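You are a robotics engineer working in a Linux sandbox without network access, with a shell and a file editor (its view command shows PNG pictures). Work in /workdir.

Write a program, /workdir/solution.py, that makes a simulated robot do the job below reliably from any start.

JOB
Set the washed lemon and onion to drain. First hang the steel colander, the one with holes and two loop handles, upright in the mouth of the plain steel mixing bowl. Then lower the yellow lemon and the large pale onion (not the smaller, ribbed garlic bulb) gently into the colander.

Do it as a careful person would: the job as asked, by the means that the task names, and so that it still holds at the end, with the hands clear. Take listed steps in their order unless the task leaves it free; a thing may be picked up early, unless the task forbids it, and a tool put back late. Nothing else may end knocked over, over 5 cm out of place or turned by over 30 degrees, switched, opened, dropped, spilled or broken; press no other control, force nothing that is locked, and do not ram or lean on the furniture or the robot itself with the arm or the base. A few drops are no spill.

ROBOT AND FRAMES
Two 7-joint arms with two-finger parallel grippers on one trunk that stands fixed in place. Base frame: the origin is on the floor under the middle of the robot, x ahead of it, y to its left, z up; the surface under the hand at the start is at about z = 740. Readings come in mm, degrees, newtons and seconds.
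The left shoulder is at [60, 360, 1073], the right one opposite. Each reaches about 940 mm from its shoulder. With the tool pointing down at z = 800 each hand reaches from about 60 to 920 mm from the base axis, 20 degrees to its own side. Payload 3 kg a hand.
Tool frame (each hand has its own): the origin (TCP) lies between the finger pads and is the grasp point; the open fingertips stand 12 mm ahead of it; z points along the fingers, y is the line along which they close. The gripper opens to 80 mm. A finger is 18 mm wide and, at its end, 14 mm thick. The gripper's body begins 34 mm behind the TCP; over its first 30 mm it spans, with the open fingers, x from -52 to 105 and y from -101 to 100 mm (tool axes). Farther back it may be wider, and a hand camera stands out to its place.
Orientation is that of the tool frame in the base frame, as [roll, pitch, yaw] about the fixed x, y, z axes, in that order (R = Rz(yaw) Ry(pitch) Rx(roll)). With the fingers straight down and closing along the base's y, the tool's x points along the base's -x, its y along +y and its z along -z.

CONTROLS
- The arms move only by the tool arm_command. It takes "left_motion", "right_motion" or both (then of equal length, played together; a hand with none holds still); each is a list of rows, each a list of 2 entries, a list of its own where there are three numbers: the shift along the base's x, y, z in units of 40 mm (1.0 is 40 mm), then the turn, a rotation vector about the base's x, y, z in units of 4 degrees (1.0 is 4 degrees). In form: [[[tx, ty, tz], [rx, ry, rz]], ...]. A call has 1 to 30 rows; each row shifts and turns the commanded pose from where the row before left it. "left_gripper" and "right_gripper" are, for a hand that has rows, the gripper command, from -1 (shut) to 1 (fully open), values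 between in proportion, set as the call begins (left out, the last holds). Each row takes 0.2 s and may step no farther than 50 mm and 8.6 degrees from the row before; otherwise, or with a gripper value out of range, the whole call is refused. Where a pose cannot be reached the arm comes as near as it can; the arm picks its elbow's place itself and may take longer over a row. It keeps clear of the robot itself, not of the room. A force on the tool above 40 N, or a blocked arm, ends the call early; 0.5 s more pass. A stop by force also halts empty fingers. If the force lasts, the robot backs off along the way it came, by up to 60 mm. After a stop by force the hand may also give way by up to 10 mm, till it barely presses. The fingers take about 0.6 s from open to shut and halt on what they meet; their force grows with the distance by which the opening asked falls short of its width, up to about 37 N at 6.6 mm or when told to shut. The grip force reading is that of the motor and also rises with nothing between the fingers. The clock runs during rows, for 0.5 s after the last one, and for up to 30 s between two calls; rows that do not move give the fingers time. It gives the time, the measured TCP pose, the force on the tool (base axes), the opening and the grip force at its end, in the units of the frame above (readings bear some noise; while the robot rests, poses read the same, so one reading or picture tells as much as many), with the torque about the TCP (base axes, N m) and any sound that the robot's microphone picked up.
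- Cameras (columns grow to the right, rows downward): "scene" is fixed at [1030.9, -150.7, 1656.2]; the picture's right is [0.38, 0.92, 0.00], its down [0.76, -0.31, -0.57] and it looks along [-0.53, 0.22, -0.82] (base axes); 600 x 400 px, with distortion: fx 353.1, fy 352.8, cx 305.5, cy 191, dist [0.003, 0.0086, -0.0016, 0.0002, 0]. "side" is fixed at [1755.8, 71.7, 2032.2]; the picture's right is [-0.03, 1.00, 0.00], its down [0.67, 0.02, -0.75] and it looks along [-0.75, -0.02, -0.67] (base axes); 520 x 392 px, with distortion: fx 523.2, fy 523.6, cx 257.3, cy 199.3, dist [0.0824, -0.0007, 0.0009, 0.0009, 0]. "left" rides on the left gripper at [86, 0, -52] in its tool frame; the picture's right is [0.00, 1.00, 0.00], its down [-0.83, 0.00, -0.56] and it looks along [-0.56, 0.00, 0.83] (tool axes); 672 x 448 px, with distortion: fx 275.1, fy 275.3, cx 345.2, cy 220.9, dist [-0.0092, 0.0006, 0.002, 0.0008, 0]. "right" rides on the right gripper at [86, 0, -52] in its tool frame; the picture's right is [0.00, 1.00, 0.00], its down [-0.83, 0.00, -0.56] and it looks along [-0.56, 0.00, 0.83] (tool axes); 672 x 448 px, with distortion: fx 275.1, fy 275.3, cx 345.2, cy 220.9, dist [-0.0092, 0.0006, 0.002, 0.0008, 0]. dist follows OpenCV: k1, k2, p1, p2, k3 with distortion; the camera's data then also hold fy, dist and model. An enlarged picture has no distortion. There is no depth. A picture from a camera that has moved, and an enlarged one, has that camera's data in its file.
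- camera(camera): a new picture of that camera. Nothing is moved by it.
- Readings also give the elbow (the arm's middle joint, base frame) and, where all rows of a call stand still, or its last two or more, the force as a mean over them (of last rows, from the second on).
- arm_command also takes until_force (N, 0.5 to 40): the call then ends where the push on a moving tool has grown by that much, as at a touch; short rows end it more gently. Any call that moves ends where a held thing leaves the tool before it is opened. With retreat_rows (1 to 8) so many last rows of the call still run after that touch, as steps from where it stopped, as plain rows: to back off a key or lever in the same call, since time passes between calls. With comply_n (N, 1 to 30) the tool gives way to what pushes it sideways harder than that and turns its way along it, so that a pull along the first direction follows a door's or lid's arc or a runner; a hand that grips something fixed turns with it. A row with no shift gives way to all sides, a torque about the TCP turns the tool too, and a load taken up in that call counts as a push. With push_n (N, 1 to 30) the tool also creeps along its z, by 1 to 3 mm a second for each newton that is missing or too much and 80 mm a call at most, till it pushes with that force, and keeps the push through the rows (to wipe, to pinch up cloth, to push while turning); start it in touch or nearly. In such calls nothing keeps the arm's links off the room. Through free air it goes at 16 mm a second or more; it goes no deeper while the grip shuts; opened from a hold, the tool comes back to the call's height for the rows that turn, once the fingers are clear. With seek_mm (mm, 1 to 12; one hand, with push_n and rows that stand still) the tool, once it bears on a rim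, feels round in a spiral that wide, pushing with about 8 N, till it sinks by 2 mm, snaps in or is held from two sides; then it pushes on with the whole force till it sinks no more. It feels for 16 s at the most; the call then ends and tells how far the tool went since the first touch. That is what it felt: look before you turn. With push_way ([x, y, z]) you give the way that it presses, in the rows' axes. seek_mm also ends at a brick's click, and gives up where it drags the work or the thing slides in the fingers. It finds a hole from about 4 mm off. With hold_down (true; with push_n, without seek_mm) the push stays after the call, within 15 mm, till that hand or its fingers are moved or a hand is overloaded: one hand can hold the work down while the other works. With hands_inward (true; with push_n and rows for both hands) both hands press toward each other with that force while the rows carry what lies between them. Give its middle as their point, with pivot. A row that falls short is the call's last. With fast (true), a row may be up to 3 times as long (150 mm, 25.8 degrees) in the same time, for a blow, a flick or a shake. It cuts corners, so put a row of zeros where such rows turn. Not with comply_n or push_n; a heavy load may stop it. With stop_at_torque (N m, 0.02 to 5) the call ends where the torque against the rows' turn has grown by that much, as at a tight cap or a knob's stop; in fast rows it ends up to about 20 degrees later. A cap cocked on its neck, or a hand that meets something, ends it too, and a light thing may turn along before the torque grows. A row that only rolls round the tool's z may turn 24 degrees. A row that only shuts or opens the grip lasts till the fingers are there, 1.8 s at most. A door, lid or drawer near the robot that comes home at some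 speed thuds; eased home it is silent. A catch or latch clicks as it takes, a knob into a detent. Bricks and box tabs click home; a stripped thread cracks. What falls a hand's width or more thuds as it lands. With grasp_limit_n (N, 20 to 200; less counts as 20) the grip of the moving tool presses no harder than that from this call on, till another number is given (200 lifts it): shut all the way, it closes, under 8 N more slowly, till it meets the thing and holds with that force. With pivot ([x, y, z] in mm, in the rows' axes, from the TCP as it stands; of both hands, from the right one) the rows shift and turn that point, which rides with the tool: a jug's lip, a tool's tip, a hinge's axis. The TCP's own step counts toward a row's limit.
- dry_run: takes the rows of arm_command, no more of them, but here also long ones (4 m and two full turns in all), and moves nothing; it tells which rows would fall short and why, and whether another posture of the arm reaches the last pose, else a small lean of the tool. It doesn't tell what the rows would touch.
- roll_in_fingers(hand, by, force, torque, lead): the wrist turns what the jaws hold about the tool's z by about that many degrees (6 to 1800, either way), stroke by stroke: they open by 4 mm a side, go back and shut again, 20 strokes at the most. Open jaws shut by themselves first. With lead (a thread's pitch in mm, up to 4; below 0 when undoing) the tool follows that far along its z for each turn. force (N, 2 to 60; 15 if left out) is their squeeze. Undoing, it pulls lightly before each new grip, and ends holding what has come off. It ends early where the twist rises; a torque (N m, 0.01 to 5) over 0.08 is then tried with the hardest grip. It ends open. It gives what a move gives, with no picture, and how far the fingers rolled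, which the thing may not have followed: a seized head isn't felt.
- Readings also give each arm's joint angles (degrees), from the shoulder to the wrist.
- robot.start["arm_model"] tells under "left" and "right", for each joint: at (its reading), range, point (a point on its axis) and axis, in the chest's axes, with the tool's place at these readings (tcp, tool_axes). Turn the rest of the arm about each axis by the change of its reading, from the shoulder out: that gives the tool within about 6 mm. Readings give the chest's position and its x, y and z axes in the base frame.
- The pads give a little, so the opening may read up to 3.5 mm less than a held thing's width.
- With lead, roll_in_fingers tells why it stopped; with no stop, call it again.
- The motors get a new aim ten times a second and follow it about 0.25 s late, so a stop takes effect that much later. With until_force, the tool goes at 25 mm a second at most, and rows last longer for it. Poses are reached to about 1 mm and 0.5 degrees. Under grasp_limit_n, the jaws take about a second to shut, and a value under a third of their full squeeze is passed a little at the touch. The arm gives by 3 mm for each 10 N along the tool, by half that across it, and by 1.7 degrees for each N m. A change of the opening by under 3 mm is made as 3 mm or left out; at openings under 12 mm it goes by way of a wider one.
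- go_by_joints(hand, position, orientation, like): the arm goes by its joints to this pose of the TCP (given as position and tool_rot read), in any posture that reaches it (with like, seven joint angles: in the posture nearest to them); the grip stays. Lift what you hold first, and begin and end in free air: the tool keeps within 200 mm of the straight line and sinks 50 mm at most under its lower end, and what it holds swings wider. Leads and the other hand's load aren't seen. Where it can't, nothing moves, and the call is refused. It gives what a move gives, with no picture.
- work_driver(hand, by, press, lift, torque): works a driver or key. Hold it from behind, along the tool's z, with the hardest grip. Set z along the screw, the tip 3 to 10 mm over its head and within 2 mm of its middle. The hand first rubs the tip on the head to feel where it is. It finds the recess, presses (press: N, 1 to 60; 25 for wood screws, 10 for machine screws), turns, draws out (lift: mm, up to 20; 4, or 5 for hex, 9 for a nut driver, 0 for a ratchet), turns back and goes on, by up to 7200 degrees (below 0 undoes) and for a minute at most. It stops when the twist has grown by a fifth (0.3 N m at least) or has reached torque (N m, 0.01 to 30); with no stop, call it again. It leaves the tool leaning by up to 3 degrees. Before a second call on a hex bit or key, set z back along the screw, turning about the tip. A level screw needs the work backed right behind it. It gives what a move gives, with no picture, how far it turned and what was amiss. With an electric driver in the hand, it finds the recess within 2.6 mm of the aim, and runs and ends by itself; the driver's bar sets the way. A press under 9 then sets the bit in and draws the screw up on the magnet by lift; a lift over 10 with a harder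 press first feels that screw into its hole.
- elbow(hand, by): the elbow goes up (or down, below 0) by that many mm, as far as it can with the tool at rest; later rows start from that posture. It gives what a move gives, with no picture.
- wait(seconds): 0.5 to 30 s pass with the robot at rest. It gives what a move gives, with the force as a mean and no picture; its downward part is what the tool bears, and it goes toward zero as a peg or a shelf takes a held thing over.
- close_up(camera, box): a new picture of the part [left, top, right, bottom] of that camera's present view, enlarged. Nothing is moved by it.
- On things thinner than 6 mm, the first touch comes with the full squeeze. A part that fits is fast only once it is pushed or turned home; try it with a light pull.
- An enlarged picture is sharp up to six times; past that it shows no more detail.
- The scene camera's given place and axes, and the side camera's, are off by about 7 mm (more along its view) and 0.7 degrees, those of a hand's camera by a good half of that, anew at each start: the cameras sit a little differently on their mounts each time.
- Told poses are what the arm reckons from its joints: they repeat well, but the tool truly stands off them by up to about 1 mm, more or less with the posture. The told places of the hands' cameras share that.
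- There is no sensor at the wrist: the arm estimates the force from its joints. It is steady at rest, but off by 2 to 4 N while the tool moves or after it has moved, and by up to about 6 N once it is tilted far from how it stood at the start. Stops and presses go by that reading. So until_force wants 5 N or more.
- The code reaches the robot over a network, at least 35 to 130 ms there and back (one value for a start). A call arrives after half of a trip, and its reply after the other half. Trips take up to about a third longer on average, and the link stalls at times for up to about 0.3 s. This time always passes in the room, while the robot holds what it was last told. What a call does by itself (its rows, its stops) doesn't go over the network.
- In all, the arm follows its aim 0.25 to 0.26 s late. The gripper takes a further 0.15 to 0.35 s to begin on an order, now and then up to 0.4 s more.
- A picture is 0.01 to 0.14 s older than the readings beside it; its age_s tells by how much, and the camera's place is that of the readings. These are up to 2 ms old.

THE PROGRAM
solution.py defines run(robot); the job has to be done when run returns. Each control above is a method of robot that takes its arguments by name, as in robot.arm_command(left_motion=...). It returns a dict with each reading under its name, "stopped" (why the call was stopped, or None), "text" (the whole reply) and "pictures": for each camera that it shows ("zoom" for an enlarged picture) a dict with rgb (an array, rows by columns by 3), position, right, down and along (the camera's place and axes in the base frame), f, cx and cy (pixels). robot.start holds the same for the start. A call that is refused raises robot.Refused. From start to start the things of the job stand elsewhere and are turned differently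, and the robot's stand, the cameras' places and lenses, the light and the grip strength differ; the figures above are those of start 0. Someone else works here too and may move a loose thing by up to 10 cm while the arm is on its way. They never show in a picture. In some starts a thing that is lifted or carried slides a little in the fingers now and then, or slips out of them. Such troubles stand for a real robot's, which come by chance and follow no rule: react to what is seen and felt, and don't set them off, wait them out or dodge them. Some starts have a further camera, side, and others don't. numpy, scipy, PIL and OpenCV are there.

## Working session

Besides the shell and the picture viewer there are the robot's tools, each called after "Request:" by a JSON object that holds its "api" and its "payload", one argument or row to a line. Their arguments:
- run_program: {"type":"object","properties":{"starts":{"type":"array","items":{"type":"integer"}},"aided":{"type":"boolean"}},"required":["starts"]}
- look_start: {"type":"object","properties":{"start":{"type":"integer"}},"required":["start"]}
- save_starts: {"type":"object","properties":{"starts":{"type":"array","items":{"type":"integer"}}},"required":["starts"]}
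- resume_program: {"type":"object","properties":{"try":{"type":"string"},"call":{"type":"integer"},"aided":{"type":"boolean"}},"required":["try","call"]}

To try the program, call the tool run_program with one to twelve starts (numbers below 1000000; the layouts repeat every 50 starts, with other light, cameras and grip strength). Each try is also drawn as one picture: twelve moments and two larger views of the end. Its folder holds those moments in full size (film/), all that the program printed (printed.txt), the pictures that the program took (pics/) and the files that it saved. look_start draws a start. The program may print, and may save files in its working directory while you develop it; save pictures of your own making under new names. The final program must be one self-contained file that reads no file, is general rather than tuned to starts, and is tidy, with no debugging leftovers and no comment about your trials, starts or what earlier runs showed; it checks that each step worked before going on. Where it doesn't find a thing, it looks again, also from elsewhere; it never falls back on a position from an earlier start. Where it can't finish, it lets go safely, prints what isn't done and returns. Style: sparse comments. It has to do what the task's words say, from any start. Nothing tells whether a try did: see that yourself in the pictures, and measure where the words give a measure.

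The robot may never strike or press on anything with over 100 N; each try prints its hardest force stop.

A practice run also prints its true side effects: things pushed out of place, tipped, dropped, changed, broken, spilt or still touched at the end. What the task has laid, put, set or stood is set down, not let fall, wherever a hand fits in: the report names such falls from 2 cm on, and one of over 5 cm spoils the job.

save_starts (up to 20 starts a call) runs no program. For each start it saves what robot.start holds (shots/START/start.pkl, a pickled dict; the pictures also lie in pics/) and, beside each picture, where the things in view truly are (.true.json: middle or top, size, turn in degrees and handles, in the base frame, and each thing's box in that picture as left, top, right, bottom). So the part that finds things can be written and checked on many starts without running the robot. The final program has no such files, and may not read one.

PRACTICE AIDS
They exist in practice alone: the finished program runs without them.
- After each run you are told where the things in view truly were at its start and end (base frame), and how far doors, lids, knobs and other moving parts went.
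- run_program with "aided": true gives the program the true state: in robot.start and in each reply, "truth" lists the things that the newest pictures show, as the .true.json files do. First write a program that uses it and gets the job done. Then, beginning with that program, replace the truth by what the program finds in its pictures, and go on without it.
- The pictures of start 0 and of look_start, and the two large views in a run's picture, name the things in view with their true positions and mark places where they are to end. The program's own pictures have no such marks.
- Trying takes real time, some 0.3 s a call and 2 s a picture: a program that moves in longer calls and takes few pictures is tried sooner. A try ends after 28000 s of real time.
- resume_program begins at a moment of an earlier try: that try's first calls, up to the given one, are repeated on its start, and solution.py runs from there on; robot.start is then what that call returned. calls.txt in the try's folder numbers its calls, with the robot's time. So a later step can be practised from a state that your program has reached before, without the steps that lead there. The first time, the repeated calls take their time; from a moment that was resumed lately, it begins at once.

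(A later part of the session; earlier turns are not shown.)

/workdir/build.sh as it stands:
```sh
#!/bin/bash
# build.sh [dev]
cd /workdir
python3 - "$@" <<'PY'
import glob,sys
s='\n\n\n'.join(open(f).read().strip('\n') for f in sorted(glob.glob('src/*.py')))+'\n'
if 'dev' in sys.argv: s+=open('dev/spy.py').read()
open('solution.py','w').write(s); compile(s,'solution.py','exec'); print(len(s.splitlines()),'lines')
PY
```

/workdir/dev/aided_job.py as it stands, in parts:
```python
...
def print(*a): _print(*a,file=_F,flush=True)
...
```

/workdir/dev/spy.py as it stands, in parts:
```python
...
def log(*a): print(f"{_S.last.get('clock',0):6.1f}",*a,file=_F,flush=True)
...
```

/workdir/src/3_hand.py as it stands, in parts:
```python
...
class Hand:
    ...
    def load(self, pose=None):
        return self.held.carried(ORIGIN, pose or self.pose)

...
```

```bash
cd /workdir && cat > dev/ev.sh <<'EOF'
#!/bin/bash
for d in runs/$1_*; do echo "== $d"; grep -E "DRY|SLID|DRIFT|PUT BACK|SOUND|-> None|-> False|take False|left the tool|calib False|Error|move failed" $d/dev.txt | grep -v "^ *[0-9.]*   move failed.*XX" | cut -c1-${2:-150} | head -${3:-14}; done
EOF
chmod +x dev/ev.sh; dev/ev.sh 014; sed -n '/approach/,/check ..lemon/p' runs/014_start13/dev.txt | cut -c1-150 | head -42; python3 dev/t_gap.py 'runs/014*/log.pkl' | cut -c1-200
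```

```text
== runs/014_start13
  54.7   -> None
== runs/014_start16
 147.7   move failed right [ 370.8 -292.4  804.8] goal [ 370.3 -293.   804.2] 0.3
== runs/014_start17
== runs/014_start18
== runs/014_start19
== runs/014_start20
== runs/014_start21
== runs/014_start22
  80.5   move failed left [487.8 -42.1 865.1] goal [487.7 -42.  866.2] 0.1
 144.5   move failed right [ 493.  -163.   807.2] goal [ 492.6 -162.8  806.7] 0.3
== runs/014_start23
== runs/014_start24
  58.0   -> None
== runs/014_start25
== runs/014_start26
  45.2 approach right colander [421.4 249.7 840.1] yaw90 lean[  0. -12.] pic 10
  50.0     fit colander [519.9 250.  851.7] s1.00 tilt0.0 yaw90 | err [-0.1 -0.   0.4] yaw-0 T0
  54.7     fit colander [526.9 244.7 851.7] s0.18 tilt0.0 yaw90 | err [46.9 60.7  0.4] yaw-1 T0
  54.7   -> None
  57.1 examine left colander [519.4 249.7 851.6] pic 12
  67.8   holes True 0.055
  67.8   -> colander [479.7 183.7 851.5] s1.00 tilt0.0 yaw90 | err [-0.3 -0.3  0.2] yaw-1 T0 0.3s
  67.8 check ['colander', 'lemon', 'onion']
  67.8 plans 27 0.2s left c-833 [577.7 183.7 840. ] yaw-90 lean[-0. 12.]
  67.8 plans 23 0.2s right c-833 [381.7 183.7 840. ] yaw90 lean[ -0. -12.]
  67.8 approach left colander [577.7 183.7 840. ] yaw-90 lean[-0. 12.] pic 14
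  73.0     fit colander [480.3 184.3 851.5] s0.98 tilt0.0 yaw90 | err [0.3 0.3 0.2] yaw-1 T0
  77.6     fit colander [480.1 184.2 851.4] s0.84 tilt0.0 yaw90 | err [0.1 0.2 0.1] yaw-1 T0
  80.0     fit colander [480.9 187.1 851.6] s0.73 tilt0.0 yaw90 | err [0.9 3.1 0.3] yaw-1 T0
  80.0   -> [  0.  -98.2   9.1]
  82.1 take True 2.6 call 49
  90.2 review left [ 567.6 -168.2  995.4] 2.6 pic 17 load colander [ 482.5 -217.6 1002.4] s1.00 tilt2.6 yaw120 | err [-2.5 -2.6  1.1] yaw0 T3
  94.6   -> True
  99.2 review left [ 567.5 -168.7  912.4] 2.6 pic 19 load colander [ 482.3 -217.9  919.4] s1.00 tilt2.6 yaw120 | err [-1.7 -2.9  1.1] yaw-0 T3
  99.2   -> True
 104.9 release left [ 567.9 -168.2  865.8] 2.6 [ 482.7 -217.4  872.8] call 60
 104.9   truth col[485.0, -215.0, 817.0]t3 bow[481.0, -215.0, 795.0]t0 lem[556.0, 6.0, 768.0]t0 oni[816.0, -188.0, 779.0]t0
 108.6 examine right colander [ 482.7 -217.4  872.8] pic 22
 122.0   holes True 0.0424
 122.0   -> colander [ 476.2 -216.7  862.8] s1.00 tilt4.6 yaw120 | err [-4.8 -1.7 -0.5] yaw-0 T5 0.9s
 122.0 check ['lemon', 'onion']
 133.3 approach left lemon [554.5   9.  769. ] yaw-80 lean[ 0. -0.] pic 26
 139.6     fit lemon [553.9  11.2 767.8] s0.76 tilt0.1 yaw-77 | err [-2.1  5.2 -0.2] yaw-0 T0
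 143.0     fit lemon [554.1   9.7 767.5] s0.83 tilt0.2 yaw-79 | err [-1.9  3.7 -0.5] yaw-2 T0
 146.1     fit lemon [555.    7.  767.2] s1.00 tilt0.1 yaw-78 | err [-1.   1.  -0.8] yaw-1 T0
 146.1   -> [0. 0. 1.]
 148.6 take True 54.1 call 86
 151.5 plans 10 0.2s left c816 [ 466.3 -245.9  809.2] yaw1 lean[-16.8   4.2]
 157.3 review left [ 466.9 -247.7  940.4] 54.1 pic 29 load lemon [ 466.8 -248.   939.4] s0.96 tilt17.4 yaw3 | err [-4.2  0.   1.4] yaw-0 T22
 161.7   -> True
 166.4 review left [ 466.7 -247.4  853.4] 54.1 pic 31 load lemon [ 466.6 -247.7  852.4] s0.96 tilt17.2 yaw3 | err [-4.4 -0.7  1.4] yaw-3 T23
 166.4   -> True
 172.3 release left [ 466.5 -247.6  805.3] 54.1 [ 466.4 -247.9  804.3] call 97
 172.3   truth col[481.0, -215.0, 808.0]t5 bow[481.0, -215.0, 795.0]t0 lem[471.0, -247.0, 803.0]t23 oni[816.0, -188.0, 779.0]t0
 176.1 examine right colander [ 476.2 -216.7  862.8] pic 34
 189.8   holes True 0.0367
 189.8   -> colander [ 476.  -217.2  862.5] s1.00 tilt5.1 yaw120 | err [-5.  -2.2 -0.8] yaw-0 T5 1.0s
014_start13 lemon fingers-wall [10.2 25.2 36.6  2.9 10.  13.1] body [-0.1  4.4 30.9 41.   0.4] lemon  fall 5.0
014_start13 onion fingers-wall [ 4.5  6.2  5.1 28.5 33.3 33.1] body [ 1.3  1.6 21.7 18.2 19.5] lemon 13.4 fall 13.0
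014_start16 lemon fingers-wall [ 5.  12.3 15.3 12.8 27.3 38.6] body [ 1.5  3.4 32.9 41.6  7.7] lemon  fall 7.0
014_start16 onion fingers-wall [28.3 33.2 33.   7.2  9.3  8.4] body [ 1.8  1.1 24.7 60.2  8.1] lemon 3.2 fall 14.0
014_start17 lemon fingers-wall [ 4.9 12.1 15.2 11.1 25.8 36.9] body [ 3.3  2.8 31.7 38.4  1.6] lemon  fall 8.0
014_start17 onion fingers-wall [30.9 37.4 37.9  4.7  7.3  6.7] body [ 2.7  5.3 24.9 23.4 11. ] lemon 5.3 fall 8.0
014_start18 lemon fingers-wall [ 5.3 12.6 15.4 12.1 26.6 37.7] body [ 1.5  2.7 30.3 36.8  8.3] lemon  fall 10.0
014_start18 onion fingers-wall [26.  33.7 35.2  4.2  8.1  8.6] body [ 1.5  3.5 28.7 51.9  7.2] lemon 13.7 fall 8.0
014_start19 lemon fingers-wall [ 4.  11.1 14.1 12.9 27.7 38.9] body [ 1.5  4.8 31.7 41.   7.6] lemon  fall 4.0
014_start19 onion fingers-wall [28.2 35.2 36.1  5.5  8.8  8.7] body [ 0.9  3.6 25.8 25.   8. ] lemon 1.3 fall 8.0
014_start20 lemon fingers-wall [ 5.  12.4 15.7 11.6 26.2 37.3] body [ 0.6  2.2 33.1 41.5  9. ] lemon  fall 7.0
014_start20 onion fingers-wall [24.2 34.9 37.   3.3  7.6  8.4] body [ 0.5  5.9 32.  46.7 15. ] lemon 18.3 fall 10.0
014_start21 lemon fingers-wall [ 6.3 13.4 16.2 12.3 27.3 38.6] body [ 2.1  2.9 31.6 37.8  3.1] lemon  fall 8.0
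014_start21 onion fingers-wall [29.1 34.6 34.8  5.   7.2  6.3] body [ 1.5  3.4 25.1 57.5 11.9] lemon 3.8 fall 13.0
014_start22 lemon fingers-wall [11.1 25.9 37.2  4.3 11.2 13.7] body [ 1.1  3.6 27.9 33.2  1.6] lemon  fall 4.0
014_start22 onion fingers-wall [ 3.8  7.8  8.2 26.3 33.8 35.5] body [-0.2  4.3 30.3 31.2  3.7] lemon 18.8 fall 14.0
014_start23 lemon fingers-wall [ 3.9 11.2 14.2 11.2 25.8 37. ] body [ 1.1  3.8 30.3 37.8  5.1] lemon  fall 4.0
014_start23 onion fingers-wall [ 3.8  9.2 11.  17.8 32.9 35.7] body [ 2.4  4.9 33.8 42.4 17.4] lemon 11.6 fall 9.0
014_start24 lemon fingers-wall [ 6.4 13.6 16.6 12.5 27.2 38.4] body [ 3.6  1.7 34.1 41.2  6.2] lemon  fall 8.0
014_start24 onion fingers-wall [ 5.9  9.6  9.7 27.9 34.7 35.6] body [ 1.8  3.8 31.2 52.  14.2] lemon 11.3 fall 15.0
014_start25 lemon fingers-wall [11.9 26.6 37.8  6.2 13.4 16.5] body [ 2.5  2.  33.  39.9  5.2] lemon  fall 7.0
014_start25 onion fingers-wall [29.5 35.4 35.3 10.7 13.7 13.3] body [ 0.2  3.  32.5 33.3  3.8] lemon 16.8 fall 13.0
014_start26 lemon fingers-wall [11.6 26.4 37.7  5.1 12.5 15.6] body [ 2.   3.2 32.9 41.2  3.1] lemon  fall 8.0
014_start26 onion fingers-wall [ 5.1 10.  11.1 21.4 33.6 35.8] body [ 0.9  4.3 34.5 45.4 12.7] lemon 7.2 fall 9.0
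```

```bash
cd /workdir && for d in runs/01[234]_*; do echo -n "${d:5} "; grep review $d/dev.txt | sed -E 's/.*load (...)[a-z]* .*tilt([0-9.]+) .*err \[([^]]*)\] yaw(-?[0-9]+) T([0-9]+)/\1 \3 t\2\/\5 |/' | tr -s ' ' | awk 'NR%2==0' | tr '\n' ' '; echo; done | cut -c1-200; ./build.sh
```

```text
012_start0 col 1.6 -1.2 2.5 t2.4/3 | lem -2.1 -1.9 1.1 t20.7/20 | oni -3. 6.6 4.1 t47.8/48 | oni -6.4 3.8 4.6 t48.6/49 | 
012_start1 col 2.3 -0.4 2.4 t2.6/3 | lem -3.4 5.1 -1. t25.2/25 | lem -2.6 6. -1.1 t26.5/26 | oni 2.3 -0.7 1. t31.2/38 | 
012_start10 col 1.9 0.7 2.1 t2.4/3 | lem -3.1 0.6 -0.1 t21.7/22 | oni -5. -5.4 5.4 t62.1/62 | 
012_start3 
012_start4 col 1.9 -0.3 0. t2.6/3 | col 1.9 0.1 -0.1 t2.7/3 | lem -2.2 1.2 -1.7 t27.9/29 | oni 0.8 4.3 1.4 t25.1/25 | 
012_start5 col 3. 0.3 0.3 t2.5/3 | lem 1.6 4.6 1.6 t18.0/16 | oni -6.9 1.2 3.6 t46.7/49 | 
012_start6 col 2.7 0.2 0.2 t2.6/3 | lem 0.2 -1.2 0.3 t16.9/17 | oni 3.7 -3. 2.5 t31.8/32 | 
012_start7 col 0.7 -8. 0.7 t2.6/3 | col 0.8 -8.2 0.3 t2.5/3 | col 0.3 -8.4 0.7 t2.5/3 | col 0.4 -7.8 0.5 t2.5/3 | col 3.4 1.6 1.4 t2.7/3 | col 0.7 -8.3 0.3 t2.6/3 | col 0.5 -8.7 0.7 t2.7/3 | col 2.3 0
012_start8 col 1.4 -1.8 3.8 t2.6/3 | lem -1. -1.8 0.4 t41.7/41 | oni 5.8 -1.4 2.2 t25.8/26 | 
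012_start9 col 2.4 -0.3 2. t2.3/2 | lem 1.7 -1.9 -0. t32.4/33 | lem -0.7 -2.7 -0.6 t29.3/30 | lem 0.6 -2.6 -0. t30.0/30 | oni 2.6 4.2 2.7 t24.9/25 | 
013_start11 col 1.9 0.2 0.8 t2.6/3 | lem -2.4 3.5 2.5 t17.4/8 | oni 1.5 1.8 -0.1 t18.6/18 | 
013_start12 col 1.8 -2.6 0.6 t2.3/2 | lem -1.5 3.7 -1.3 t15.6/15 | oni 3.1 5.3 0.7 t31.9/32 | 
013_start13 
013_start14 col 1. -1.8 4.7 t2.4/4 | lem -1. -2.5 3.4 t17.0/20 | oni -2.4 -6.2 3. t31.7/32 | 
013_start15 col -0.5 -2.2 1.5 t2.3/3 | lem -3.7 -3.1 -2.9 t21.7/22 | oni -6. -1.8 0.5 t24.6/27 | 
013_start16 
013_start3 col 2.6 2. 2. t2.2/2 | lem -1.7 -3.9 -0.4 t25.6/25 | oni 0.6 3.2 1.7 t41.2/41 | 
013_start7 col 2.3 -0.2 3. t2.5/3 | lem 1.2 -2.7 0.6 t14.0/15 | oni -0.9 -2.8 2.5 t20.3/23 | 
013_start8 col 2.8 -1.1 2.4 t2.6/3 | lem -1.8 0.2 1. t45.9/45 | oni 5.1 2.7 3.8 t36.9/39 | 
013_start9 col 2.3 0.5 0.2 t2.5/3 | col 2.6 0.6 0.8 t2.2/2 | lem 2.4 -4.4 -1.8 t15.9/16 | oni 2.5 -0.5 1. t19.4/19 | 
014_start13 col -1.7 -2.9 1.1 t2.6/3 | lem -4.4 -0.7 1.4 t17.2/23 | oni 5.5 5.7 3.7 t39.7/42 | 
014_start16 col 0.4 4.6 4.1 t2.3/4 | lem 2.1 3.6 -0.5 t15.9/17 | oni 0.1 3.9 1.1 t31.9/32 | 
014_start17 col -1.5 0.2 0.7 t2.5/3 | lem -3.3 -3. -0.9 t16.8/17 | oni -7.3 -1.9 4.5 t32.3/33 | 
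014_start18 col -2.7 0.8 1.3 t2.5/3 | lem 0.2 4.1 -0. t18.5/19 | oni -4.8 2.6 2. t30.1/30 | 
014_start19 col -3.9 0.8 0.8 t2.5/3 | lem -1.4 -2.6 2. t30.5/28 | oni 2.5 2.1 2.1 t41.3/41 | 
014_start20 col -3.5 -0.6 1. t2.5/3 | lem -2. -3.9 0.5 t19.5/19 | oni -2.4 2.5 1.3 t22.7/22 | 
014_start21 col -3.8 -0.8 2.5 t2.7/3 | lem 4.3 -0.7 0.4 t16.5/16 | oni -0.9 -5.9 5. t39.0/39 | 
014_start22 col -2.3 -2.2 1.6 t2.6/3 | lem -2.8 -0.1 2. t19.5/21 | oni 1.3 -6.5 1.9 t23.1/25 | 
014_start23 col -2.5 -0.7 1.1 t2.7/3 | lem -3.1 -2.1 1.6 t18.0/19 | oni -4.6 0.7 1.8 t22.8/24 | 
014_start24 col -2.4 -0.3 2. t2.2/2 | lem 1.6 2.8 0.9 t16.4/16 | oni -5.4 -1.7 2.1 t26.0/26 | 
014_start25 col -1.9 -1.6 1.8 t2.4/3 | lem -2.9 -0.7 0. t17.0/17 | oni -1. 7.6 2. t45.4/45 | 
014_start26 col -3. -3.3 1.6 t2.5/3 | lem 0.5 -4. -0.1 t1.0/1 | oni 1.5 4.1 2.2 t24.1/25 | 
1055 lines
```

Request:
{"api": "run_program", "payload": {
  "starts": [27,28,29]
}}

```text
start 27: the program ran to its end; ended at 268 s after 141 calls; force stops 0; side effects: none; picture: runs/015_start27/film.png
truly, at the start (base frame, mm): colander middle [471.0, 121.0, 796.0], turned 83.0 degrees; mixing bowl top [478.0, -245.0, 744.0], turned -177.0 degrees; lemon middle [676.0, -196.0, 768.0], turned -141.0 degrees; onion middle [881.0, -261.0, 779.0], turned 82.0 degrees; piece of mozzarella middle [723.0, 359.0, 754.0], turned 114.0 degrees; piece of mozzarella middle [770.0, 309.0, 754.0], turned 71.0 degrees; basil leaf middle [754.0, 341.0, 752.0], turned 140.0 degrees; steel mixing bowl middle [478.0, -245.0, 795.0], turned -177.0 degrees; piece of mozzarella middle [784.0, 377.0, 754.0], turned 160.0 degrees; margherita pizza middle [790.0, 375.0, 750.0], turned 40.0 degrees; piece of mozzarella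 middle [744.0, 425.0, 754.0], turned 167.0 degrees; basil leaf middle [814.0, 355.0, 752.0], turned 50.0 degrees; piece of mozzarella middle [838.0, 329.0, 754.0], turned 54.0 degrees; pizza pan middle [790.0, 375.0, 747.0], turned 0.0 degrees; plain pizza base middle [790.0, 70.0, 750.0], turned 80.0 degrees; pizza pan middle [790.0, 70.0, 747.0], turned 0.0 degrees
truly, at the end (base frame, mm): colander middle [478.0, -245.0, 808.0], turned 80.0 degrees; mixing bowl top [478.0, -245.0, 744.0], turned -177.0 degrees; lemon middle [508.0, -261.0, 798.0], turned -108.0 degrees; onion middle [468.0, -220.0, 814.0], turned 131.0 degrees; steel mixing bowl middle [478.0, -245.0, 795.0], turned -177.0 degrees
truly, parts that move: dial turns from 0 (shut) to 355 (open) degrees: 0 at the start, 0 to 0 on the way, 0 at the end
The colander hangs in the bowl, with the lemon and the onion in it.

start 28: the program ran to its end; ended at 237 s after 128 calls; force stops 0; side effects: none; picture: runs/015_start28/film.png
truly, at the start (base frame, mm): colander middle [451.0, 161.0, 796.0], turned 88.0 degrees; mixing bowl top [463.0, -129.0, 744.0], turned -10.0 degrees; lemon middle [716.0, -160.0, 768.0], turned 128.0 degrees; onion middle [585.0, -359.0, 779.0], turned 103.0 degrees; steel mixing bowl middle [463.0, -129.0, 795.0], turned -10.0 degrees; tomato middle [682.0, -474.0, 788.0]; piece of mozzarella middle [723.0, 359.0, 754.0], turned 114.0 degrees; piece of mozzarella middle [770.0, 309.0, 754.0], turned 71.0 degrees; basil leaf middle [754.0, 341.0, 752.0], turned 140.0 degrees
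truly, at the end (base frame, mm): colander middle [463.0, -129.0, 808.0], turned 90.0 degrees; mixing bowl top [463.0, -129.0, 744.0], turned -10.0 degrees; lemon middle [434.0, -149.0, 797.0], turned 110.0 degrees; onion middle [472.0, -108.0, 814.0], turned -107.0 degrees
truly, parts that move: dial turns from 0 (shut) to 355 (open) degrees: 0 at the start, 0 to 0 on the way, 0 at the end
The colander hangs in the bowl, with the lemon and the onion in it.

start 29: the program ran to its end; ended at 333 s after 189 calls; force stops 0; side effects: mixing bowl was pushed out of place; picture: runs/015_start29/film.png
truly, at the start (base frame, mm): colander middle [470.0, 150.0, 796.0], turned 90.0 degrees; mixing bowl top [454.0, -246.0, 744.0], turned -98.0 degrees; lemon middle [807.0, -247.0, 768.0], turned 65.0 degrees; onion middle [650.0, -259.0, 779.0], turned -153.0 degrees; piece of mozzarella middle [673.0, 359.0, 754.0], turned 114.0 degrees; piece of mozzarella middle [720.0, 309.0, 754.0], turned 71.0 degrees; basil leaf middle [704.0, 341.0, 752.0], turned 140.0 degrees; steel mixing bowl middle [454.0, -246.0, 795.0], turned -98.0 degrees; tomato middle [632.0, -474.0, 788.0]; piece of mozzarella middle [734.0, 377.0, 754.0], turned 160.0 degrees; plain pizza base middle [740.0, 70.0, 750.0], turned 80.0 degrees; piece of mozzarella middle [694.0, 425.0, 754.0], turned 167.0 degrees; margherita pizza middle [740.0, 375.0, 750.0], turned 40.0 degrees; pizza pan middle [740.0, 70.0, 747.0], turned 0.0 degrees; basil leaf middle [764.0, 355.0, 752.0], turned 50.0 degrees; pizza pan middle [740.0, 375.0, 747.0], turned 0.0 degrees
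truly, at the end (base frame, mm): colander middle [372.0, -220.0, 808.0], turned 109.0 degrees; mixing bowl top [372.0, -220.0, 744.0], turned -154.0 degrees; lemon middle [347.0, -244.0, 797.0], turned 120.0 degrees; onion middle [396.0, -207.0, 812.0], turned 153.0 degrees; steel mixing bowl middle [372.0, -220.0, 795.0], turned -154.0 degrees; tomato middle [632.0, -474.0, 788.0]; tomato middle [638.0, -570.0, 788.0]
truly, parts that move: dial turns from 0 (shut) to 355 (open) degrees: 0 at the start, 0 to 0 on the way, 0 at the end
The colander hangs in the bowl, with the lemon and the onion in it.
```

View /workdir/runs/015_start29/film.png

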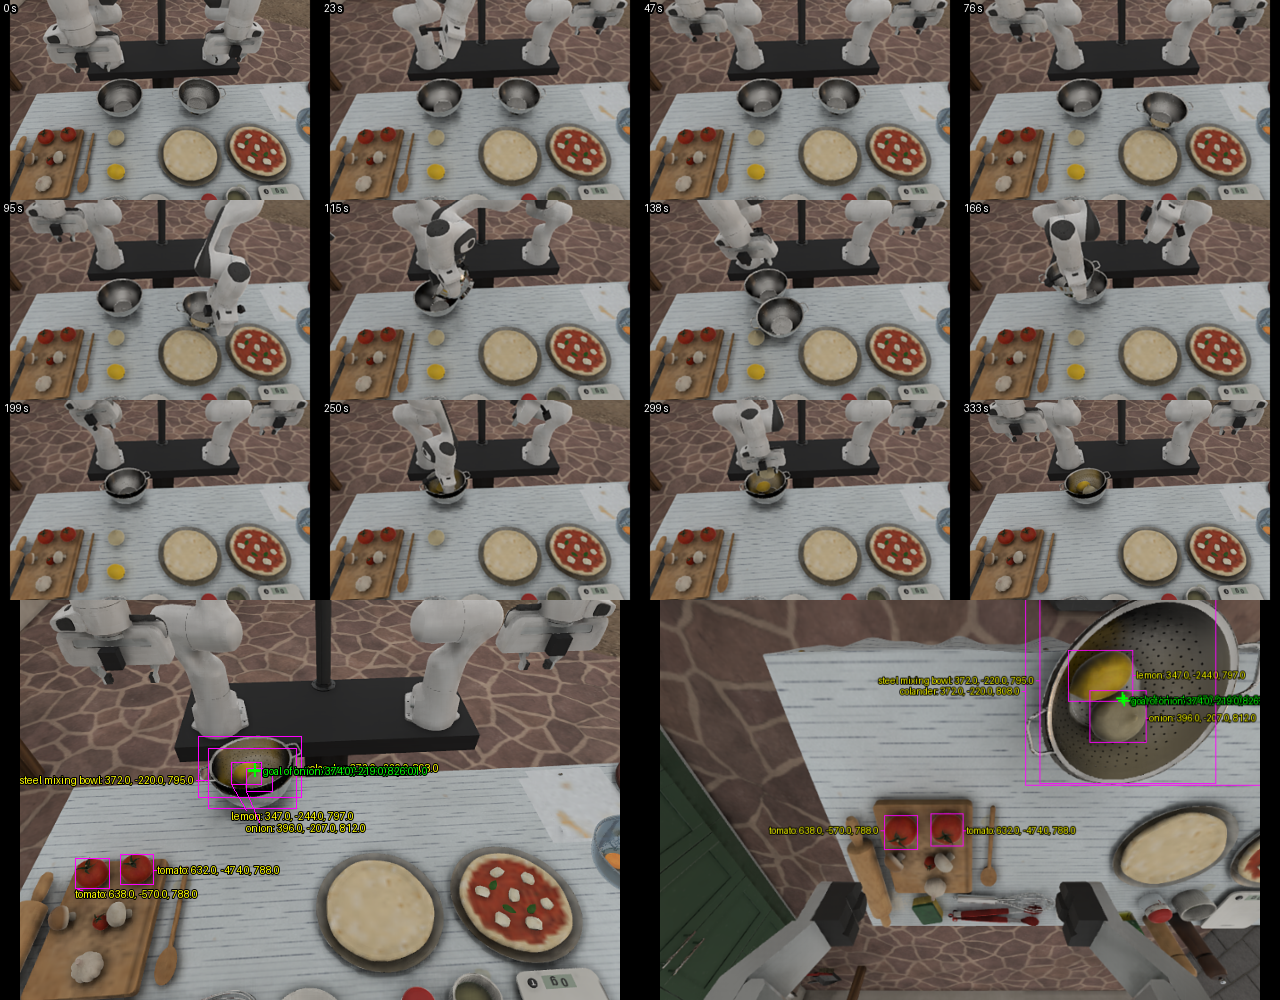

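```bash
cd /workdir && grep -v dry_run runs/015_start29/calls.txt | awk '{printf "%s:%s:%s ", $1,$2,substr($4,1,3)}' | cut -c1-2600; ./build.sh dev
```

```text
1:2.6:arm 3:4.3:arm 4:4.5:cam 5:7.7:arm 7:10.5:arm 8:10.6:cam 10:13.6:arm 11:13.7:cam 13:17.6:arm 14:17.7:cam 16:23.4:arm 17:23.6:cam 18:28.2:arm 20:31.4:arm 21:31.5:cam 23:35.3:arm 24:35.5:cam 26:41.2:arm 27:41.3:cam 28:46.8:arm 30:51.3:arm 31:51.5:cam 32:56.1:arm 33:56.2:cam 34:58.7:arm 35:58.8:cam 36:60.9:arm 37:63.9:arm 39:65.6:arm 40:67.2:arm 41:69.4:arm 42:71.2:arm 43:75.7:arm 45:79.0:arm 46:79.1:cam 48:83.1:arm 49:83.2:cam 51:88.9:arm 52:89.8:arm 53:90.0:cam 54:94.6:arm 55:94.7:cam 56:97.2:arm 57:97.3:cam 58:99.6:arm 59:102.6:arm 61:107.9:arm 63:112.5:arm 64:112.6:cam 65:112.7:cam 66:114.8:arm 68:115.7:arm 70:116.7:arm 71:116.8:cam 72:116.9:cam 73:119.5:arm 74:121.1:arm 75:123.3:arm 76:125.2:arm 77:129.8:arm 79:134.1:arm 80:134.2:cam 82:137.9:arm 83:138.0:cam 85:143.7:arm 86:144.7:arm 87:144.8:cam 88:149.5:arm 89:149.6:cam 90:152.0:arm 91:152.2:cam 92:154.2:arm 93:157.2:arm 95:161.2:arm 97:165.8:arm 98:165.9:cam 99:166.0:cam 100:168.0:arm 102:170.0:arm 104:171.7:arm 105:171.8:cam 106:172.0:cam 107:176.5:arm 108:176.6:cam 109:176.8:cam 110:182.4:arm 111:184.5:arm 112:186.3:arm 113:190.7:arm 115:195.1:arm 116:195.2:cam 118:199.1:arm 119:199.2:cam 121:203.7:arm 122:203.8:cam 124:207.3:arm 125:207.4:cam 127:213.0:arm 128:213.2:cam 129:216.6:arm 130:216.8:cam 131:219.8:arm 132:219.9:cam 133:222.2:arm 134:225.2:arm 135:226.1:arm 137:232.6:arm 139:237.2:arm 140:237.3:cam 141:237.4:cam 142:242.1:arm 143:242.2:cam 144:242.3:cam 145:248.1:arm 146:250.1:arm 147:252.0:arm 148:256.4:arm 150:260.9:arm 151:261.0:cam 153:264.9:arm 154:265.0:cam 156:269.6:arm 157:269.7:cam 159:273.5:arm 160:273.6:cam 162:280.6:arm 163:280.8:cam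 164:284.4:arm 165:284.6:cam 166:287.9:arm 167:288.0:cam 168:290.1:arm 169:293.1:arm 171:298.6:arm 173:303.1:arm 174:303.3:cam 175:303.4:cam 176:307.2:arm 177:307.4:cam 178:307.5:cam 179:313.6:arm 180:315.4:arm 181:317.2:arm 182:321.6:arm 184:325.8:arm 185:325.9:cam 187:329.8:arm 188:329.9:cam 189:333.3:arm 
1133 lines
```

Request:
{"api": "run_program", "payload": {
  "starts": [29],
  "aided": true
}}

```text
start 29: the program ran to its end; ended at 238 s after 129 calls; force stops 0; side effects: none; picture: runs/016_start29/film.png
truly, at the start (base frame, mm): colander middle [470.0, 150.0, 796.0], turned 90.0 degrees; mixing bowl top [454.0, -246.0, 744.0], turned -98.0 degrees; lemon middle [807.0, -247.0, 768.0], turned 65.0 degrees; onion middle [650.0, -259.0, 779.0], turned -153.0 degrees; piece of mozzarella middle [673.0, 359.0, 754.0], turned 114.0 degrees; piece of mozzarella middle [720.0, 309.0, 754.0], turned 71.0 degrees; basil leaf middle [704.0, 341.0, 752.0], turned 140.0 degrees; steel mixing bowl middle [454.0, -246.0, 795.0], turned -98.0 degrees; tomato middle [632.0, -474.0, 788.0]; piece of mozzarella middle [734.0, 377.0, 754.0], turned 160.0 degrees; plain pizza base middle [740.0, 70.0, 750.0], turned 80.0 degrees; piece of mozzarella middle [694.0, 425.0, 754.0], turned 167.0 degrees; margherita pizza middle [740.0, 375.0, 750.0], turned 40.0 degrees; pizza pan middle [740.0, 70.0, 747.0], turned 0.0 degrees; basil leaf middle [764.0, 355.0, 752.0], turned 50.0 degrees; pizza pan middle [740.0, 375.0, 747.0], turned 0.0 degrees
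truly, at the end (base frame, mm): colander middle [453.0, -246.0, 808.0], turned 91.0 degrees; mixing bowl top [454.0, -246.0, 744.0], turned -98.0 degrees; lemon middle [418.0, -232.0, 799.0], turned 65.0 degrees; onion middle [484.0, -240.0, 814.0], turned -80.0 degrees; steel mixing bowl middle [454.0, -246.0, 795.0], turned -98.0 degrees; tomato middle [632.0, -474.0, 788.0]; tomato middle [638.0, -570.0, 788.0]
The colander hangs in the bowl, with the lemon and the onion in it.
```

```bash
cd /workdir && cat > solution.py <<'EOF'
def run(robot):
    print(robot.start["text"])
    r=robot.camera(camera="scene")
    print([ (t['name'],t['centre'],t.get('tilt')) for t in r['truth'] if t['name'] in('colander','steel mixing bowl')])
EOF
ls runs/015_start29/pics | tr '\n' ' ' | cut -c1-900; sed -n 30,45p runs/016_start29/calls.txt; grep -A8 "approach" runs/016_start29/dev.txt | head -12
```

```text
000_left.json 000_left.png 000_right.json 000_right.png 000_scene.json 000_scene.png 000_side.json 000_side.png 004_left.json 004_left.png 009_right.json 009_right.png 013_right.json 013_right.png 016_right.json 016_right.png 020_right.json 020_right.png 025_left.json 025_left.png 028_left.json 028_left.png 032_left.json 032_left.png 037_right.json 037_right.png 040_right.json 040_right.png 042_right.json 042_right.png 056_left.json 056_left.png 060_left.json 060_left.png 065_left.json 065_left.png 068_left.json 068_left.png 070_left.json 070_left.png 079_right.json 079_right.png 080_left.json 080_left.png 087_right.json 087_right.png 088_left.json 088_left.png 098_right.json 098_right.png 102_right.json 102_right.png 106_right.json 106_right.png 109_right.json 109_right.png 111_right.json 111_right.png 120_left.json 120_left.png 121_right.json 121_right.png 127_left.json 127_left.png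 12
30 51.8 s arm_command
31 51.9 s camera
32 56.5 s arm_command
33 57.4 s arm_command
34 57.5 s camera
35 59.9 s arm_command
36 60.0 s camera
37 62.3 s arm_command
38 65.3 s arm_command
39 65.5 s dry_run
40 70.9 s arm_command
41 71.0 s dry_run
42 75.4 s arm_command
43 75.5 s camera
44 75.7 s camera
45 80.2 s arm_command
  47.2 approach right colander [568.2 151.4 840.4] yaw90 lean[ 0. 12.] pic 10
  51.8     fit colander [471.  149.9 851.8] s1.00 tilt0.0 yaw90 | err [ 1.  -0.1  0.5] yaw0 T0
  57.4     fit colander [470.6 149.8 851.9] s0.93 tilt0.0 yaw90 | err [ 0.6 -0.2  0.6] yaw-0 T0
  59.9     fit colander [470.7 146.1 852.1] s0.88 tilt0.0 yaw90 | err [ 0.7 -3.9  0.8] yaw0 T0
  59.9   -> [ 0.  98.2  9.1]
  62.3 take True 2.7 call 37
  70.9 review right [ 552.3 -245.1  995.1] 2.7 pic 13 load colander [ 453.9 -245.4 1002.5] s1.00 tilt2.4 yaw90 | err [-2.1 -0.4  1.2] yaw0 T3
  75.4   -> True
  80.2 review right [ 552.2 -244.9  911.9] 2.7 pic 15 load colander [ 453.8 -245.2  919.3] s1.00 tilt2.4 yaw90 | err [-2.2 -0.2  1. ] yaw0 T3
--
 110.6 approach right lemon [ 807.9 -243.4  769.3] yaw60 lean[ 0. -0.] pic 22
 116.5     fit lemon [ 808.7 -243.6  768.5] s0.92 tilt0.1 yaw62 | err [1.7 3.4 0.5] yaw-3 T0
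```

Request:
{"api": "resume_program", "payload": {
  "try": "015_start29",
  "call": 39,
  "aided": true
}}

```text
start 29: the program ran to its end; ended at 66 s after 1 calls; force stops 0; side effects: none; picture: runs/017_start29/film.png
truly, at the start (base frame, mm): colander middle [470.0, 150.0, 796.0], turned 90.0 degrees; mixing bowl top [454.0, -246.0, 744.0], turned -98.0 degrees; lemon middle [807.0, -247.0, 768.0], turned 65.0 degrees; onion middle [650.0, -259.0, 779.0], turned -153.0 degrees; piece of mozzarella middle [673.0, 359.0, 754.0], turned 114.0 degrees; piece of mozzarella middle [720.0, 309.0, 754.0], turned 71.0 degrees; basil leaf middle [704.0, 341.0, 752.0], turned 140.0 degrees; steel mixing bowl middle [454.0, -246.0, 795.0], turned -98.0 degrees; tomato middle [632.0, -474.0, 788.0]; piece of mozzarella middle [734.0, 377.0, 754.0], turned 160.0 degrees; plain pizza base middle [740.0, 70.0, 750.0], turned 80.0 degrees; piece of mozzarella middle [694.0, 425.0, 754.0], turned 167.0 degrees; margherita pizza middle [740.0, 375.0, 750.0], turned 40.0 degrees; pizza pan middle [740.0, 70.0, 747.0], turned 0.0 degrees; basil leaf middle [764.0, 355.0, 752.0], turned 50.0 degrees; pizza pan middle [740.0, 375.0, 747.0], turned 0.0 degrees
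truly, at the end (base frame, mm): colander middle [567.0, 156.0, 803.0], turned 91.0 degrees; mixing bowl top [454.0, -246.0, 744.0], turned -98.0 degrees; lemon middle [807.0, -247.0, 768.0], turned 65.0 degrees; onion middle [650.0, -259.0, 779.0], turned -153.0 degrees; plain pizza base middle [740.0, 70.0, 750.0], turned 80.0 degrees; pizza pan middle [740.0, 70.0, 747.0], turned 0.0 degrees; piece of mozzarella middle [720.0, 309.0, 754.0], turned 71.0 degrees; piece of mozzarella middle [673.0, 359.0, 754.0], turned 114.0 degrees; basil leaf middle [704.0, 341.0, 752.0], turned 140.0 degrees; piece of mozzarella middle [734.0, 377.0, 754.0], turned 160.0 degrees; piece of mozzarella middle [788.0, 329.0, 754.0], turned 54.0 degrees; basil leaf middle [764.0, 355.0, 752.0], turned 50.0 degrees; margherita pizza middle [740.0, 375.0, 750.0], turned 40.0 degrees; pizza pan middle [740.0, 375.0, 747.0], turned 0.0 degrees; piece of mozzarella middle [694.0, 425.0, 754.0], turned 167.0 degrees; basil leaf middle [766.0, 405.0, 752.0], turned 130.0 degrees
clock: 65.6
left_position: [378.7, 431.3, 1123.0]
left_tool_rot: [-179.8, 0.1, 180.0]
left_force: [1.0, -0.1, 1.3]
left_moment: [-0.09, 0.14, 0.08]
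left_opening: 79.9
left_finger_force: 0.1
left_joint angles: [-4.7, -42.8, -6.6, 149.3, -4.5, 73.3, -8.3]
left_elbow: [-94.9, 357.1, 1361.2]
right_position: [569.8, 147.8, 989.8]
right_tool_rot: [168.3, 0.3, -90.0]
right_force: [0.5, 0.3, 0.6]
right_moment: [-0.01, 0.23, -0.23]
right_opening: 0.0
right_finger_force: 14.6
right_joint angles: [29.8, 43.4, 20.0, 67.3, -5.2, 79.3, -43.1]
right_elbow: [283.1, -198.8, 1249.0]
right joints allow a turn about the tool's z of: [170.0, -180.0]
chest position: [0.1, 0.1, 1072.9]
chest axes: [[1.0, 0.0, 0.0], [0.0, 1.0, 0.0], [0.0, 0.0, 1.0]]
stopped in row 6 (right hand): the held thing left the tool; the commanded pose is now the measured one
[('colander', [566.0, 154.0, 803.0], 8)]
```

```bash
cd /workdir && cat > solution.py <<'EOF'
import numpy as np
def run(robot):
    def st(tag,o):
        r=robot.camera(camera="scene")
        c=[t for t in r['truth'] if t['name']=='colander'][0]
        print(tag,o['clock'],o['right_position'],o['right_opening'],o['right_finger_force'],o['right_force'],o['right_moment'],np.array(c['centre'])-o['right_position'],c.get('tilt'),o.get('stopped'))
    st('start',robot.start)
    for i in range(2): st('wait',robot.wait(seconds=2))
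    for i in range(12):
        o=robot.arm_command(right_motion=[[[0,0,0.25],[0,0,0]]]); st('up',o)
        if o['stopped']: return
    for i in range(8):
        o=robot.arm_command(right_motion=[[[0,-0.5,0],[0,0,0]]]*2); st('side',o)
        if o['stopped']: return
EOF
```

```text
(no output)
```

Request:
{"api": "resume_program", "payload": {
  "try": "015_start29",
  "call": 37,
  "aided": true
}}

```text
start 29: the program ran to its end; ended at 73 s after 11 calls; force stops 0; side effects: none; picture: runs/018_start29/film.png
truly, at the start (base frame, mm): colander middle [470.0, 150.0, 796.0], turned 90.0 degrees; mixing bowl top [454.0, -246.0, 744.0], turned -98.0 degrees; lemon middle [807.0, -247.0, 768.0], turned 65.0 degrees; onion middle [650.0, -259.0, 779.0], turned -153.0 degrees; piece of mozzarella middle [673.0, 359.0, 754.0], turned 114.0 degrees; piece of mozzarella middle [720.0, 309.0, 754.0], turned 71.0 degrees; basil leaf middle [704.0, 341.0, 752.0], turned 140.0 degrees; steel mixing bowl middle [454.0, -246.0, 795.0], turned -98.0 degrees; tomato middle [632.0, -474.0, 788.0]; piece of mozzarella middle [734.0, 377.0, 754.0], turned 160.0 degrees; plain pizza base middle [740.0, 70.0, 750.0], turned 80.0 degrees; piece of mozzarella middle [694.0, 425.0, 754.0], turned 167.0 degrees; margherita pizza middle [740.0, 375.0, 750.0], turned 40.0 degrees; pizza pan middle [740.0, 70.0, 747.0], turned 0.0 degrees; basil leaf middle [764.0, 355.0, 752.0], turned 50.0 degrees; pizza pan middle [740.0, 375.0, 747.0], turned 0.0 degrees
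truly, at the end (base frame, mm): colander middle [555.0, 164.0, 796.0], turned 87.0 degrees; mixing bowl top [454.0, -246.0, 744.0], turned -98.0 degrees; lemon middle [807.0, -247.0, 768.0], turned 65.0 degrees; onion middle [650.0, -259.0, 779.0], turned -153.0 degrees; plain pizza base middle [740.0, 70.0, 750.0], turned 80.0 degrees; pizza pan middle [740.0, 70.0, 747.0], turned 0.0 degrees; piece of mozzarella middle [720.0, 309.0, 754.0], turned 71.0 degrees; piece of mozzarella middle [673.0, 359.0, 754.0], turned 114.0 degrees; basil leaf middle [704.0, 341.0, 752.0], turned 140.0 degrees; piece of mozzarella middle [734.0, 377.0, 754.0], turned 160.0 degrees; piece of mozzarella middle [788.0, 329.0, 754.0], turned 54.0 degrees; basil leaf middle [764.0, 355.0, 752.0], turned 50.0 degrees; margherita pizza middle [740.0, 375.0, 750.0], turned 40.0 degrees; pizza pan middle [740.0, 375.0, 747.0], turned 0.0 degrees; piece of mozzarella middle [694.0, 425.0, 754.0], turned 167.0 degrees; basil leaf middle [766.0, 405.0, 752.0], turned 130.0 degrees
start 63.9 [569.6, 148.4, 902.1] 2.7 20.6 [0.7, 1.5, -1.8] [-0.09, -0.1, -0.27] [-97.6   1.6 -46.1] 0 None
wait 66.6 [569.6, 148.4, 901.9] 2.7 21.2 [0.7, 1.5, -1.7] [-0.08, -0.1, -0.27] [-97.6   1.6 -45.9] 0 None
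wait 69.3 [569.6, 148.5, 901.9] 2.7 20.9 [0.7, 1.5, -1.7] [-0.1, -0.11, -0.26] [-97.6   1.5 -45.9] 0 None
up 70.3 [570.0, 148.3, 912.5] 2.7 21.2 [0.2, 0.7, -1.2] [-0.1, -0.29, -0.22] [-98.    1.7 -46.5] 0 None
up 71.2 [570.1, 148.7, 922.3] 2.7 21.4 [0.5, 0.0, -2.8] [0.09, -0.27, -0.12] [-98.1   1.3 -46.3] 0 None
up 72.7 [569.2, 148.4, 931.9] 0.0 14.5 [0.7, 0.5, 1.2] [0.28, -0.05, -0.11] [ -14.2   15.6 -135.9] 0 stopped in row 1 (right hand): the held thing left the tool; the commanded pose is now the measured one
```

```bash
cd /workdir && python3 - <<'EOF'
import pickle,glob
for f in sorted(glob.glob('runs/01[3-6]*/log.pkl')):
    L=pickle.load(open(f,'rb'))
    R=[e for e in L if e['tag']=='release']
    print(f[5:16],[(e['read'][e['cam']+'_opening'],e['read'][e['cam']+'_finger_force']) for e in R])
EOF
cat > solution.py <<'EOF'
import numpy as np
def run(robot):
    def st(tag,o):
        r=robot.camera(camera="scene")
        c=[t for t in r['truth'] if t['name']=='colander'][0]
        print(tag,o['clock'],o['right_position'],o['right_opening'],o['right_finger_force'],np.array(c['centre'])-o['right_position'],c.get('tilt'),o.get('stopped'))
    st('start',robot.start)
    for a in (0.5,1.0,1.2):
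        o=robot.arm_command(right_motion=([[[0,0,a],[0,0,0]]]*2+[[[0,0,-a],[0,0,0]]]*2)*4); st(f'bob {a}',o)
        if o['stopped']: return
    for a in (1.2,):
        o=robot.arm_command(right_motion=([[[0,-a,0],[0,0,0]]]*2+[[[0,a,0],[0,0,0]]]*2)*4); st(f'side {a}',o)
        if o['stopped']: return
    for a in (2,3):
        o=robot.arm_command(right_motion=([[[0,0,a],[0,0,0]],[[0,0,0],[0,0,0]],[[0,0,-a],[0,0,0]],[[0,0,0],[0,0,0]]])*3,fast=True); st(f'fast {a}',o)
        if o['stopped']: return
EOF
```

```text
013_start11 [(2.8, 31.2), (53.6, 15.9), (71.6, 31.1)]
013_start12 [(2.8, 34.1), (56.4, 18.0), (72.2, 25.0)]
013_start13 [(0.0, 16.9)]
013_start14 [(3.8, 43.7), (53.4, 20.4), (71.8, 25.7)]
013_start15 [(2.7, 32.8), (59.2, 18.3), (71.7, 25.3)]
013_start16 [(2.8, 29.9), (2.8, 29.8), (2.8, 29.8)]
013_start3/ [(2.8, 36.3), (57.2, 18.0), (72.2, 24.5)]
013_start7/ [(2.8, 26.2), (54.0, 15.6), (72.2, 24.9)]
013_start8/ [(2.7, 28.2), (54.1, 17.1), (71.4, 27.8)]
013_start9/ [(2.8, 30.1), (53.6, 16.7), (72.0, 30.1)]
014_start13 [(2.6, 23.0), (54.1, 16.2), (71.6, 21.8)]
014_start16 [(3.0, 29.9), (53.8, 16.4), (71.8, 29.6)]
014_start17 [(2.8, 31.8), (53.8, 18.8), (72.8, 24.2)]
014_start18 [(2.8, 33.2), (53.8, 17.9), (72.8, 25.4)]
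014_start19 [(2.6, 41.8), (53.5, 18.6), (71.5, 24.3)]
014_start20 [(2.6, 32.9), (54.0, 17.1), (72.2, 25.8)]
014_start21 [(2.7, 19.8), (54.2, 20.0), (72.2, 20.9)]
014_start22 [(2.7, 37.1), (52.9, 17.0), (71.8, 25.4)]
014_start23 [(2.8, 25.6), (53.6, 16.8), (71.0, 26.5)]
014_start24 [(2.7, 30.4), (55.4, 16.9), (72.2, 30.4)]
014_start25 [(2.7, 45.1), (54.2, 17.5), (71.3, 26.3)]
014_start26 [(2.6, 29.7), (52.5, 17.2), (71.0, 29.9)]
016_start29 [(2.7, 21.6), (53.4, 20.7), (72.1, 21.0)]
```

Request:
{"api": "resume_program", "payload": {
  "try": "016_start29",
  "call": 38,
  "aided": true
}}

```text
start 29: the program ran to its end; ended at 88 s after 13 calls; force stops 0; side effects: colander is still touched; picture: runs/019_start29/film.png
truly, at the start (base frame, mm): colander middle [470.0, 150.0, 796.0], turned 90.0 degrees; mixing bowl top [454.0, -246.0, 744.0], turned -98.0 degrees; lemon middle [807.0, -247.0, 768.0], turned 65.0 degrees; onion middle [650.0, -259.0, 779.0], turned -153.0 degrees; piece of mozzarella middle [673.0, 359.0, 754.0], turned 114.0 degrees; piece of mozzarella middle [720.0, 309.0, 754.0], turned 71.0 degrees; basil leaf middle [704.0, 341.0, 752.0], turned 140.0 degrees; steel mixing bowl middle [454.0, -246.0, 795.0], turned -98.0 degrees; tomato middle [632.0, -474.0, 788.0]; piece of mozzarella middle [734.0, 377.0, 754.0], turned 160.0 degrees; plain pizza base middle [740.0, 70.0, 750.0], turned 80.0 degrees; piece of mozzarella middle [694.0, 425.0, 754.0], turned 167.0 degrees; margherita pizza middle [740.0, 375.0, 750.0], turned 40.0 degrees; pizza pan middle [740.0, 70.0, 747.0], turned 0.0 degrees; basil leaf middle [764.0, 355.0, 752.0], turned 50.0 degrees; pizza pan middle [740.0, 375.0, 747.0], turned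 0.0 degrees
truly, at the end (base frame, mm): colander middle [471.0, 150.0, 856.0], turned 90.0 degrees; mixing bowl top [454.0, -246.0, 744.0], turned -98.0 degrees; lemon middle [807.0, -247.0, 768.0], turned 65.0 degrees; onion middle [650.0, -259.0, 779.0], turned -153.0 degrees; plain pizza base middle [740.0, 70.0, 750.0], turned 80.0 degrees; pizza pan middle [740.0, 70.0, 747.0], turned 0.0 degrees; piece of mozzarella middle [720.0, 309.0, 754.0], turned 71.0 degrees; piece of mozzarella middle [673.0, 359.0, 754.0], turned 114.0 degrees; basil leaf middle [704.0, 341.0, 752.0], turned 140.0 degrees; piece of mozzarella middle [734.0, 377.0, 754.0], turned 160.0 degrees; piece of mozzarella middle [788.0, 329.0, 754.0], turned 54.0 degrees; basil leaf middle [764.0, 355.0, 752.0], turned 50.0 degrees; margherita pizza middle [740.0, 375.0, 750.0], turned 40.0 degrees; pizza pan middle [740.0, 375.0, 747.0], turned 0.0 degrees; piece of mozzarella middle [694.0, 425.0, 754.0], turned 167.0 degrees; basil leaf middle [766.0, 405.0, 752.0], turned 130.0 degrees
start 65.3 [569.6, 150.7, 901.0] 2.7 20.8 [-97.6  -0.7 -45. ] 0 None
bob 0.5 69.3 [569.0, 150.4, 900.9] 2.7 20.7 [-98.   -0.4 -44.9] 0 None
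bob 1.0 73.3 [569.2, 150.6, 900.9] 2.7 21.1 [-98.2  -0.6 -44.9] 0 None
bob 1.2 77.4 [569.3, 150.2, 900.2] 2.7 21.1 [-98.3  -0.2 -45.2] 0 None
side 1.2 81.3 [569.6, 149.9, 900.7] 2.7 20.9 [-97.6   0.1 -44.7] 0 None
fast 2 84.5 [569.3, 150.4, 899.8] 2.7 21.0 [-97.3  -0.4 -44.8] 0 None
fast 3 87.6 [569.0, 150.0, 900.0] 2.7 21.1 [-98.   0. -44.] 0 None
```

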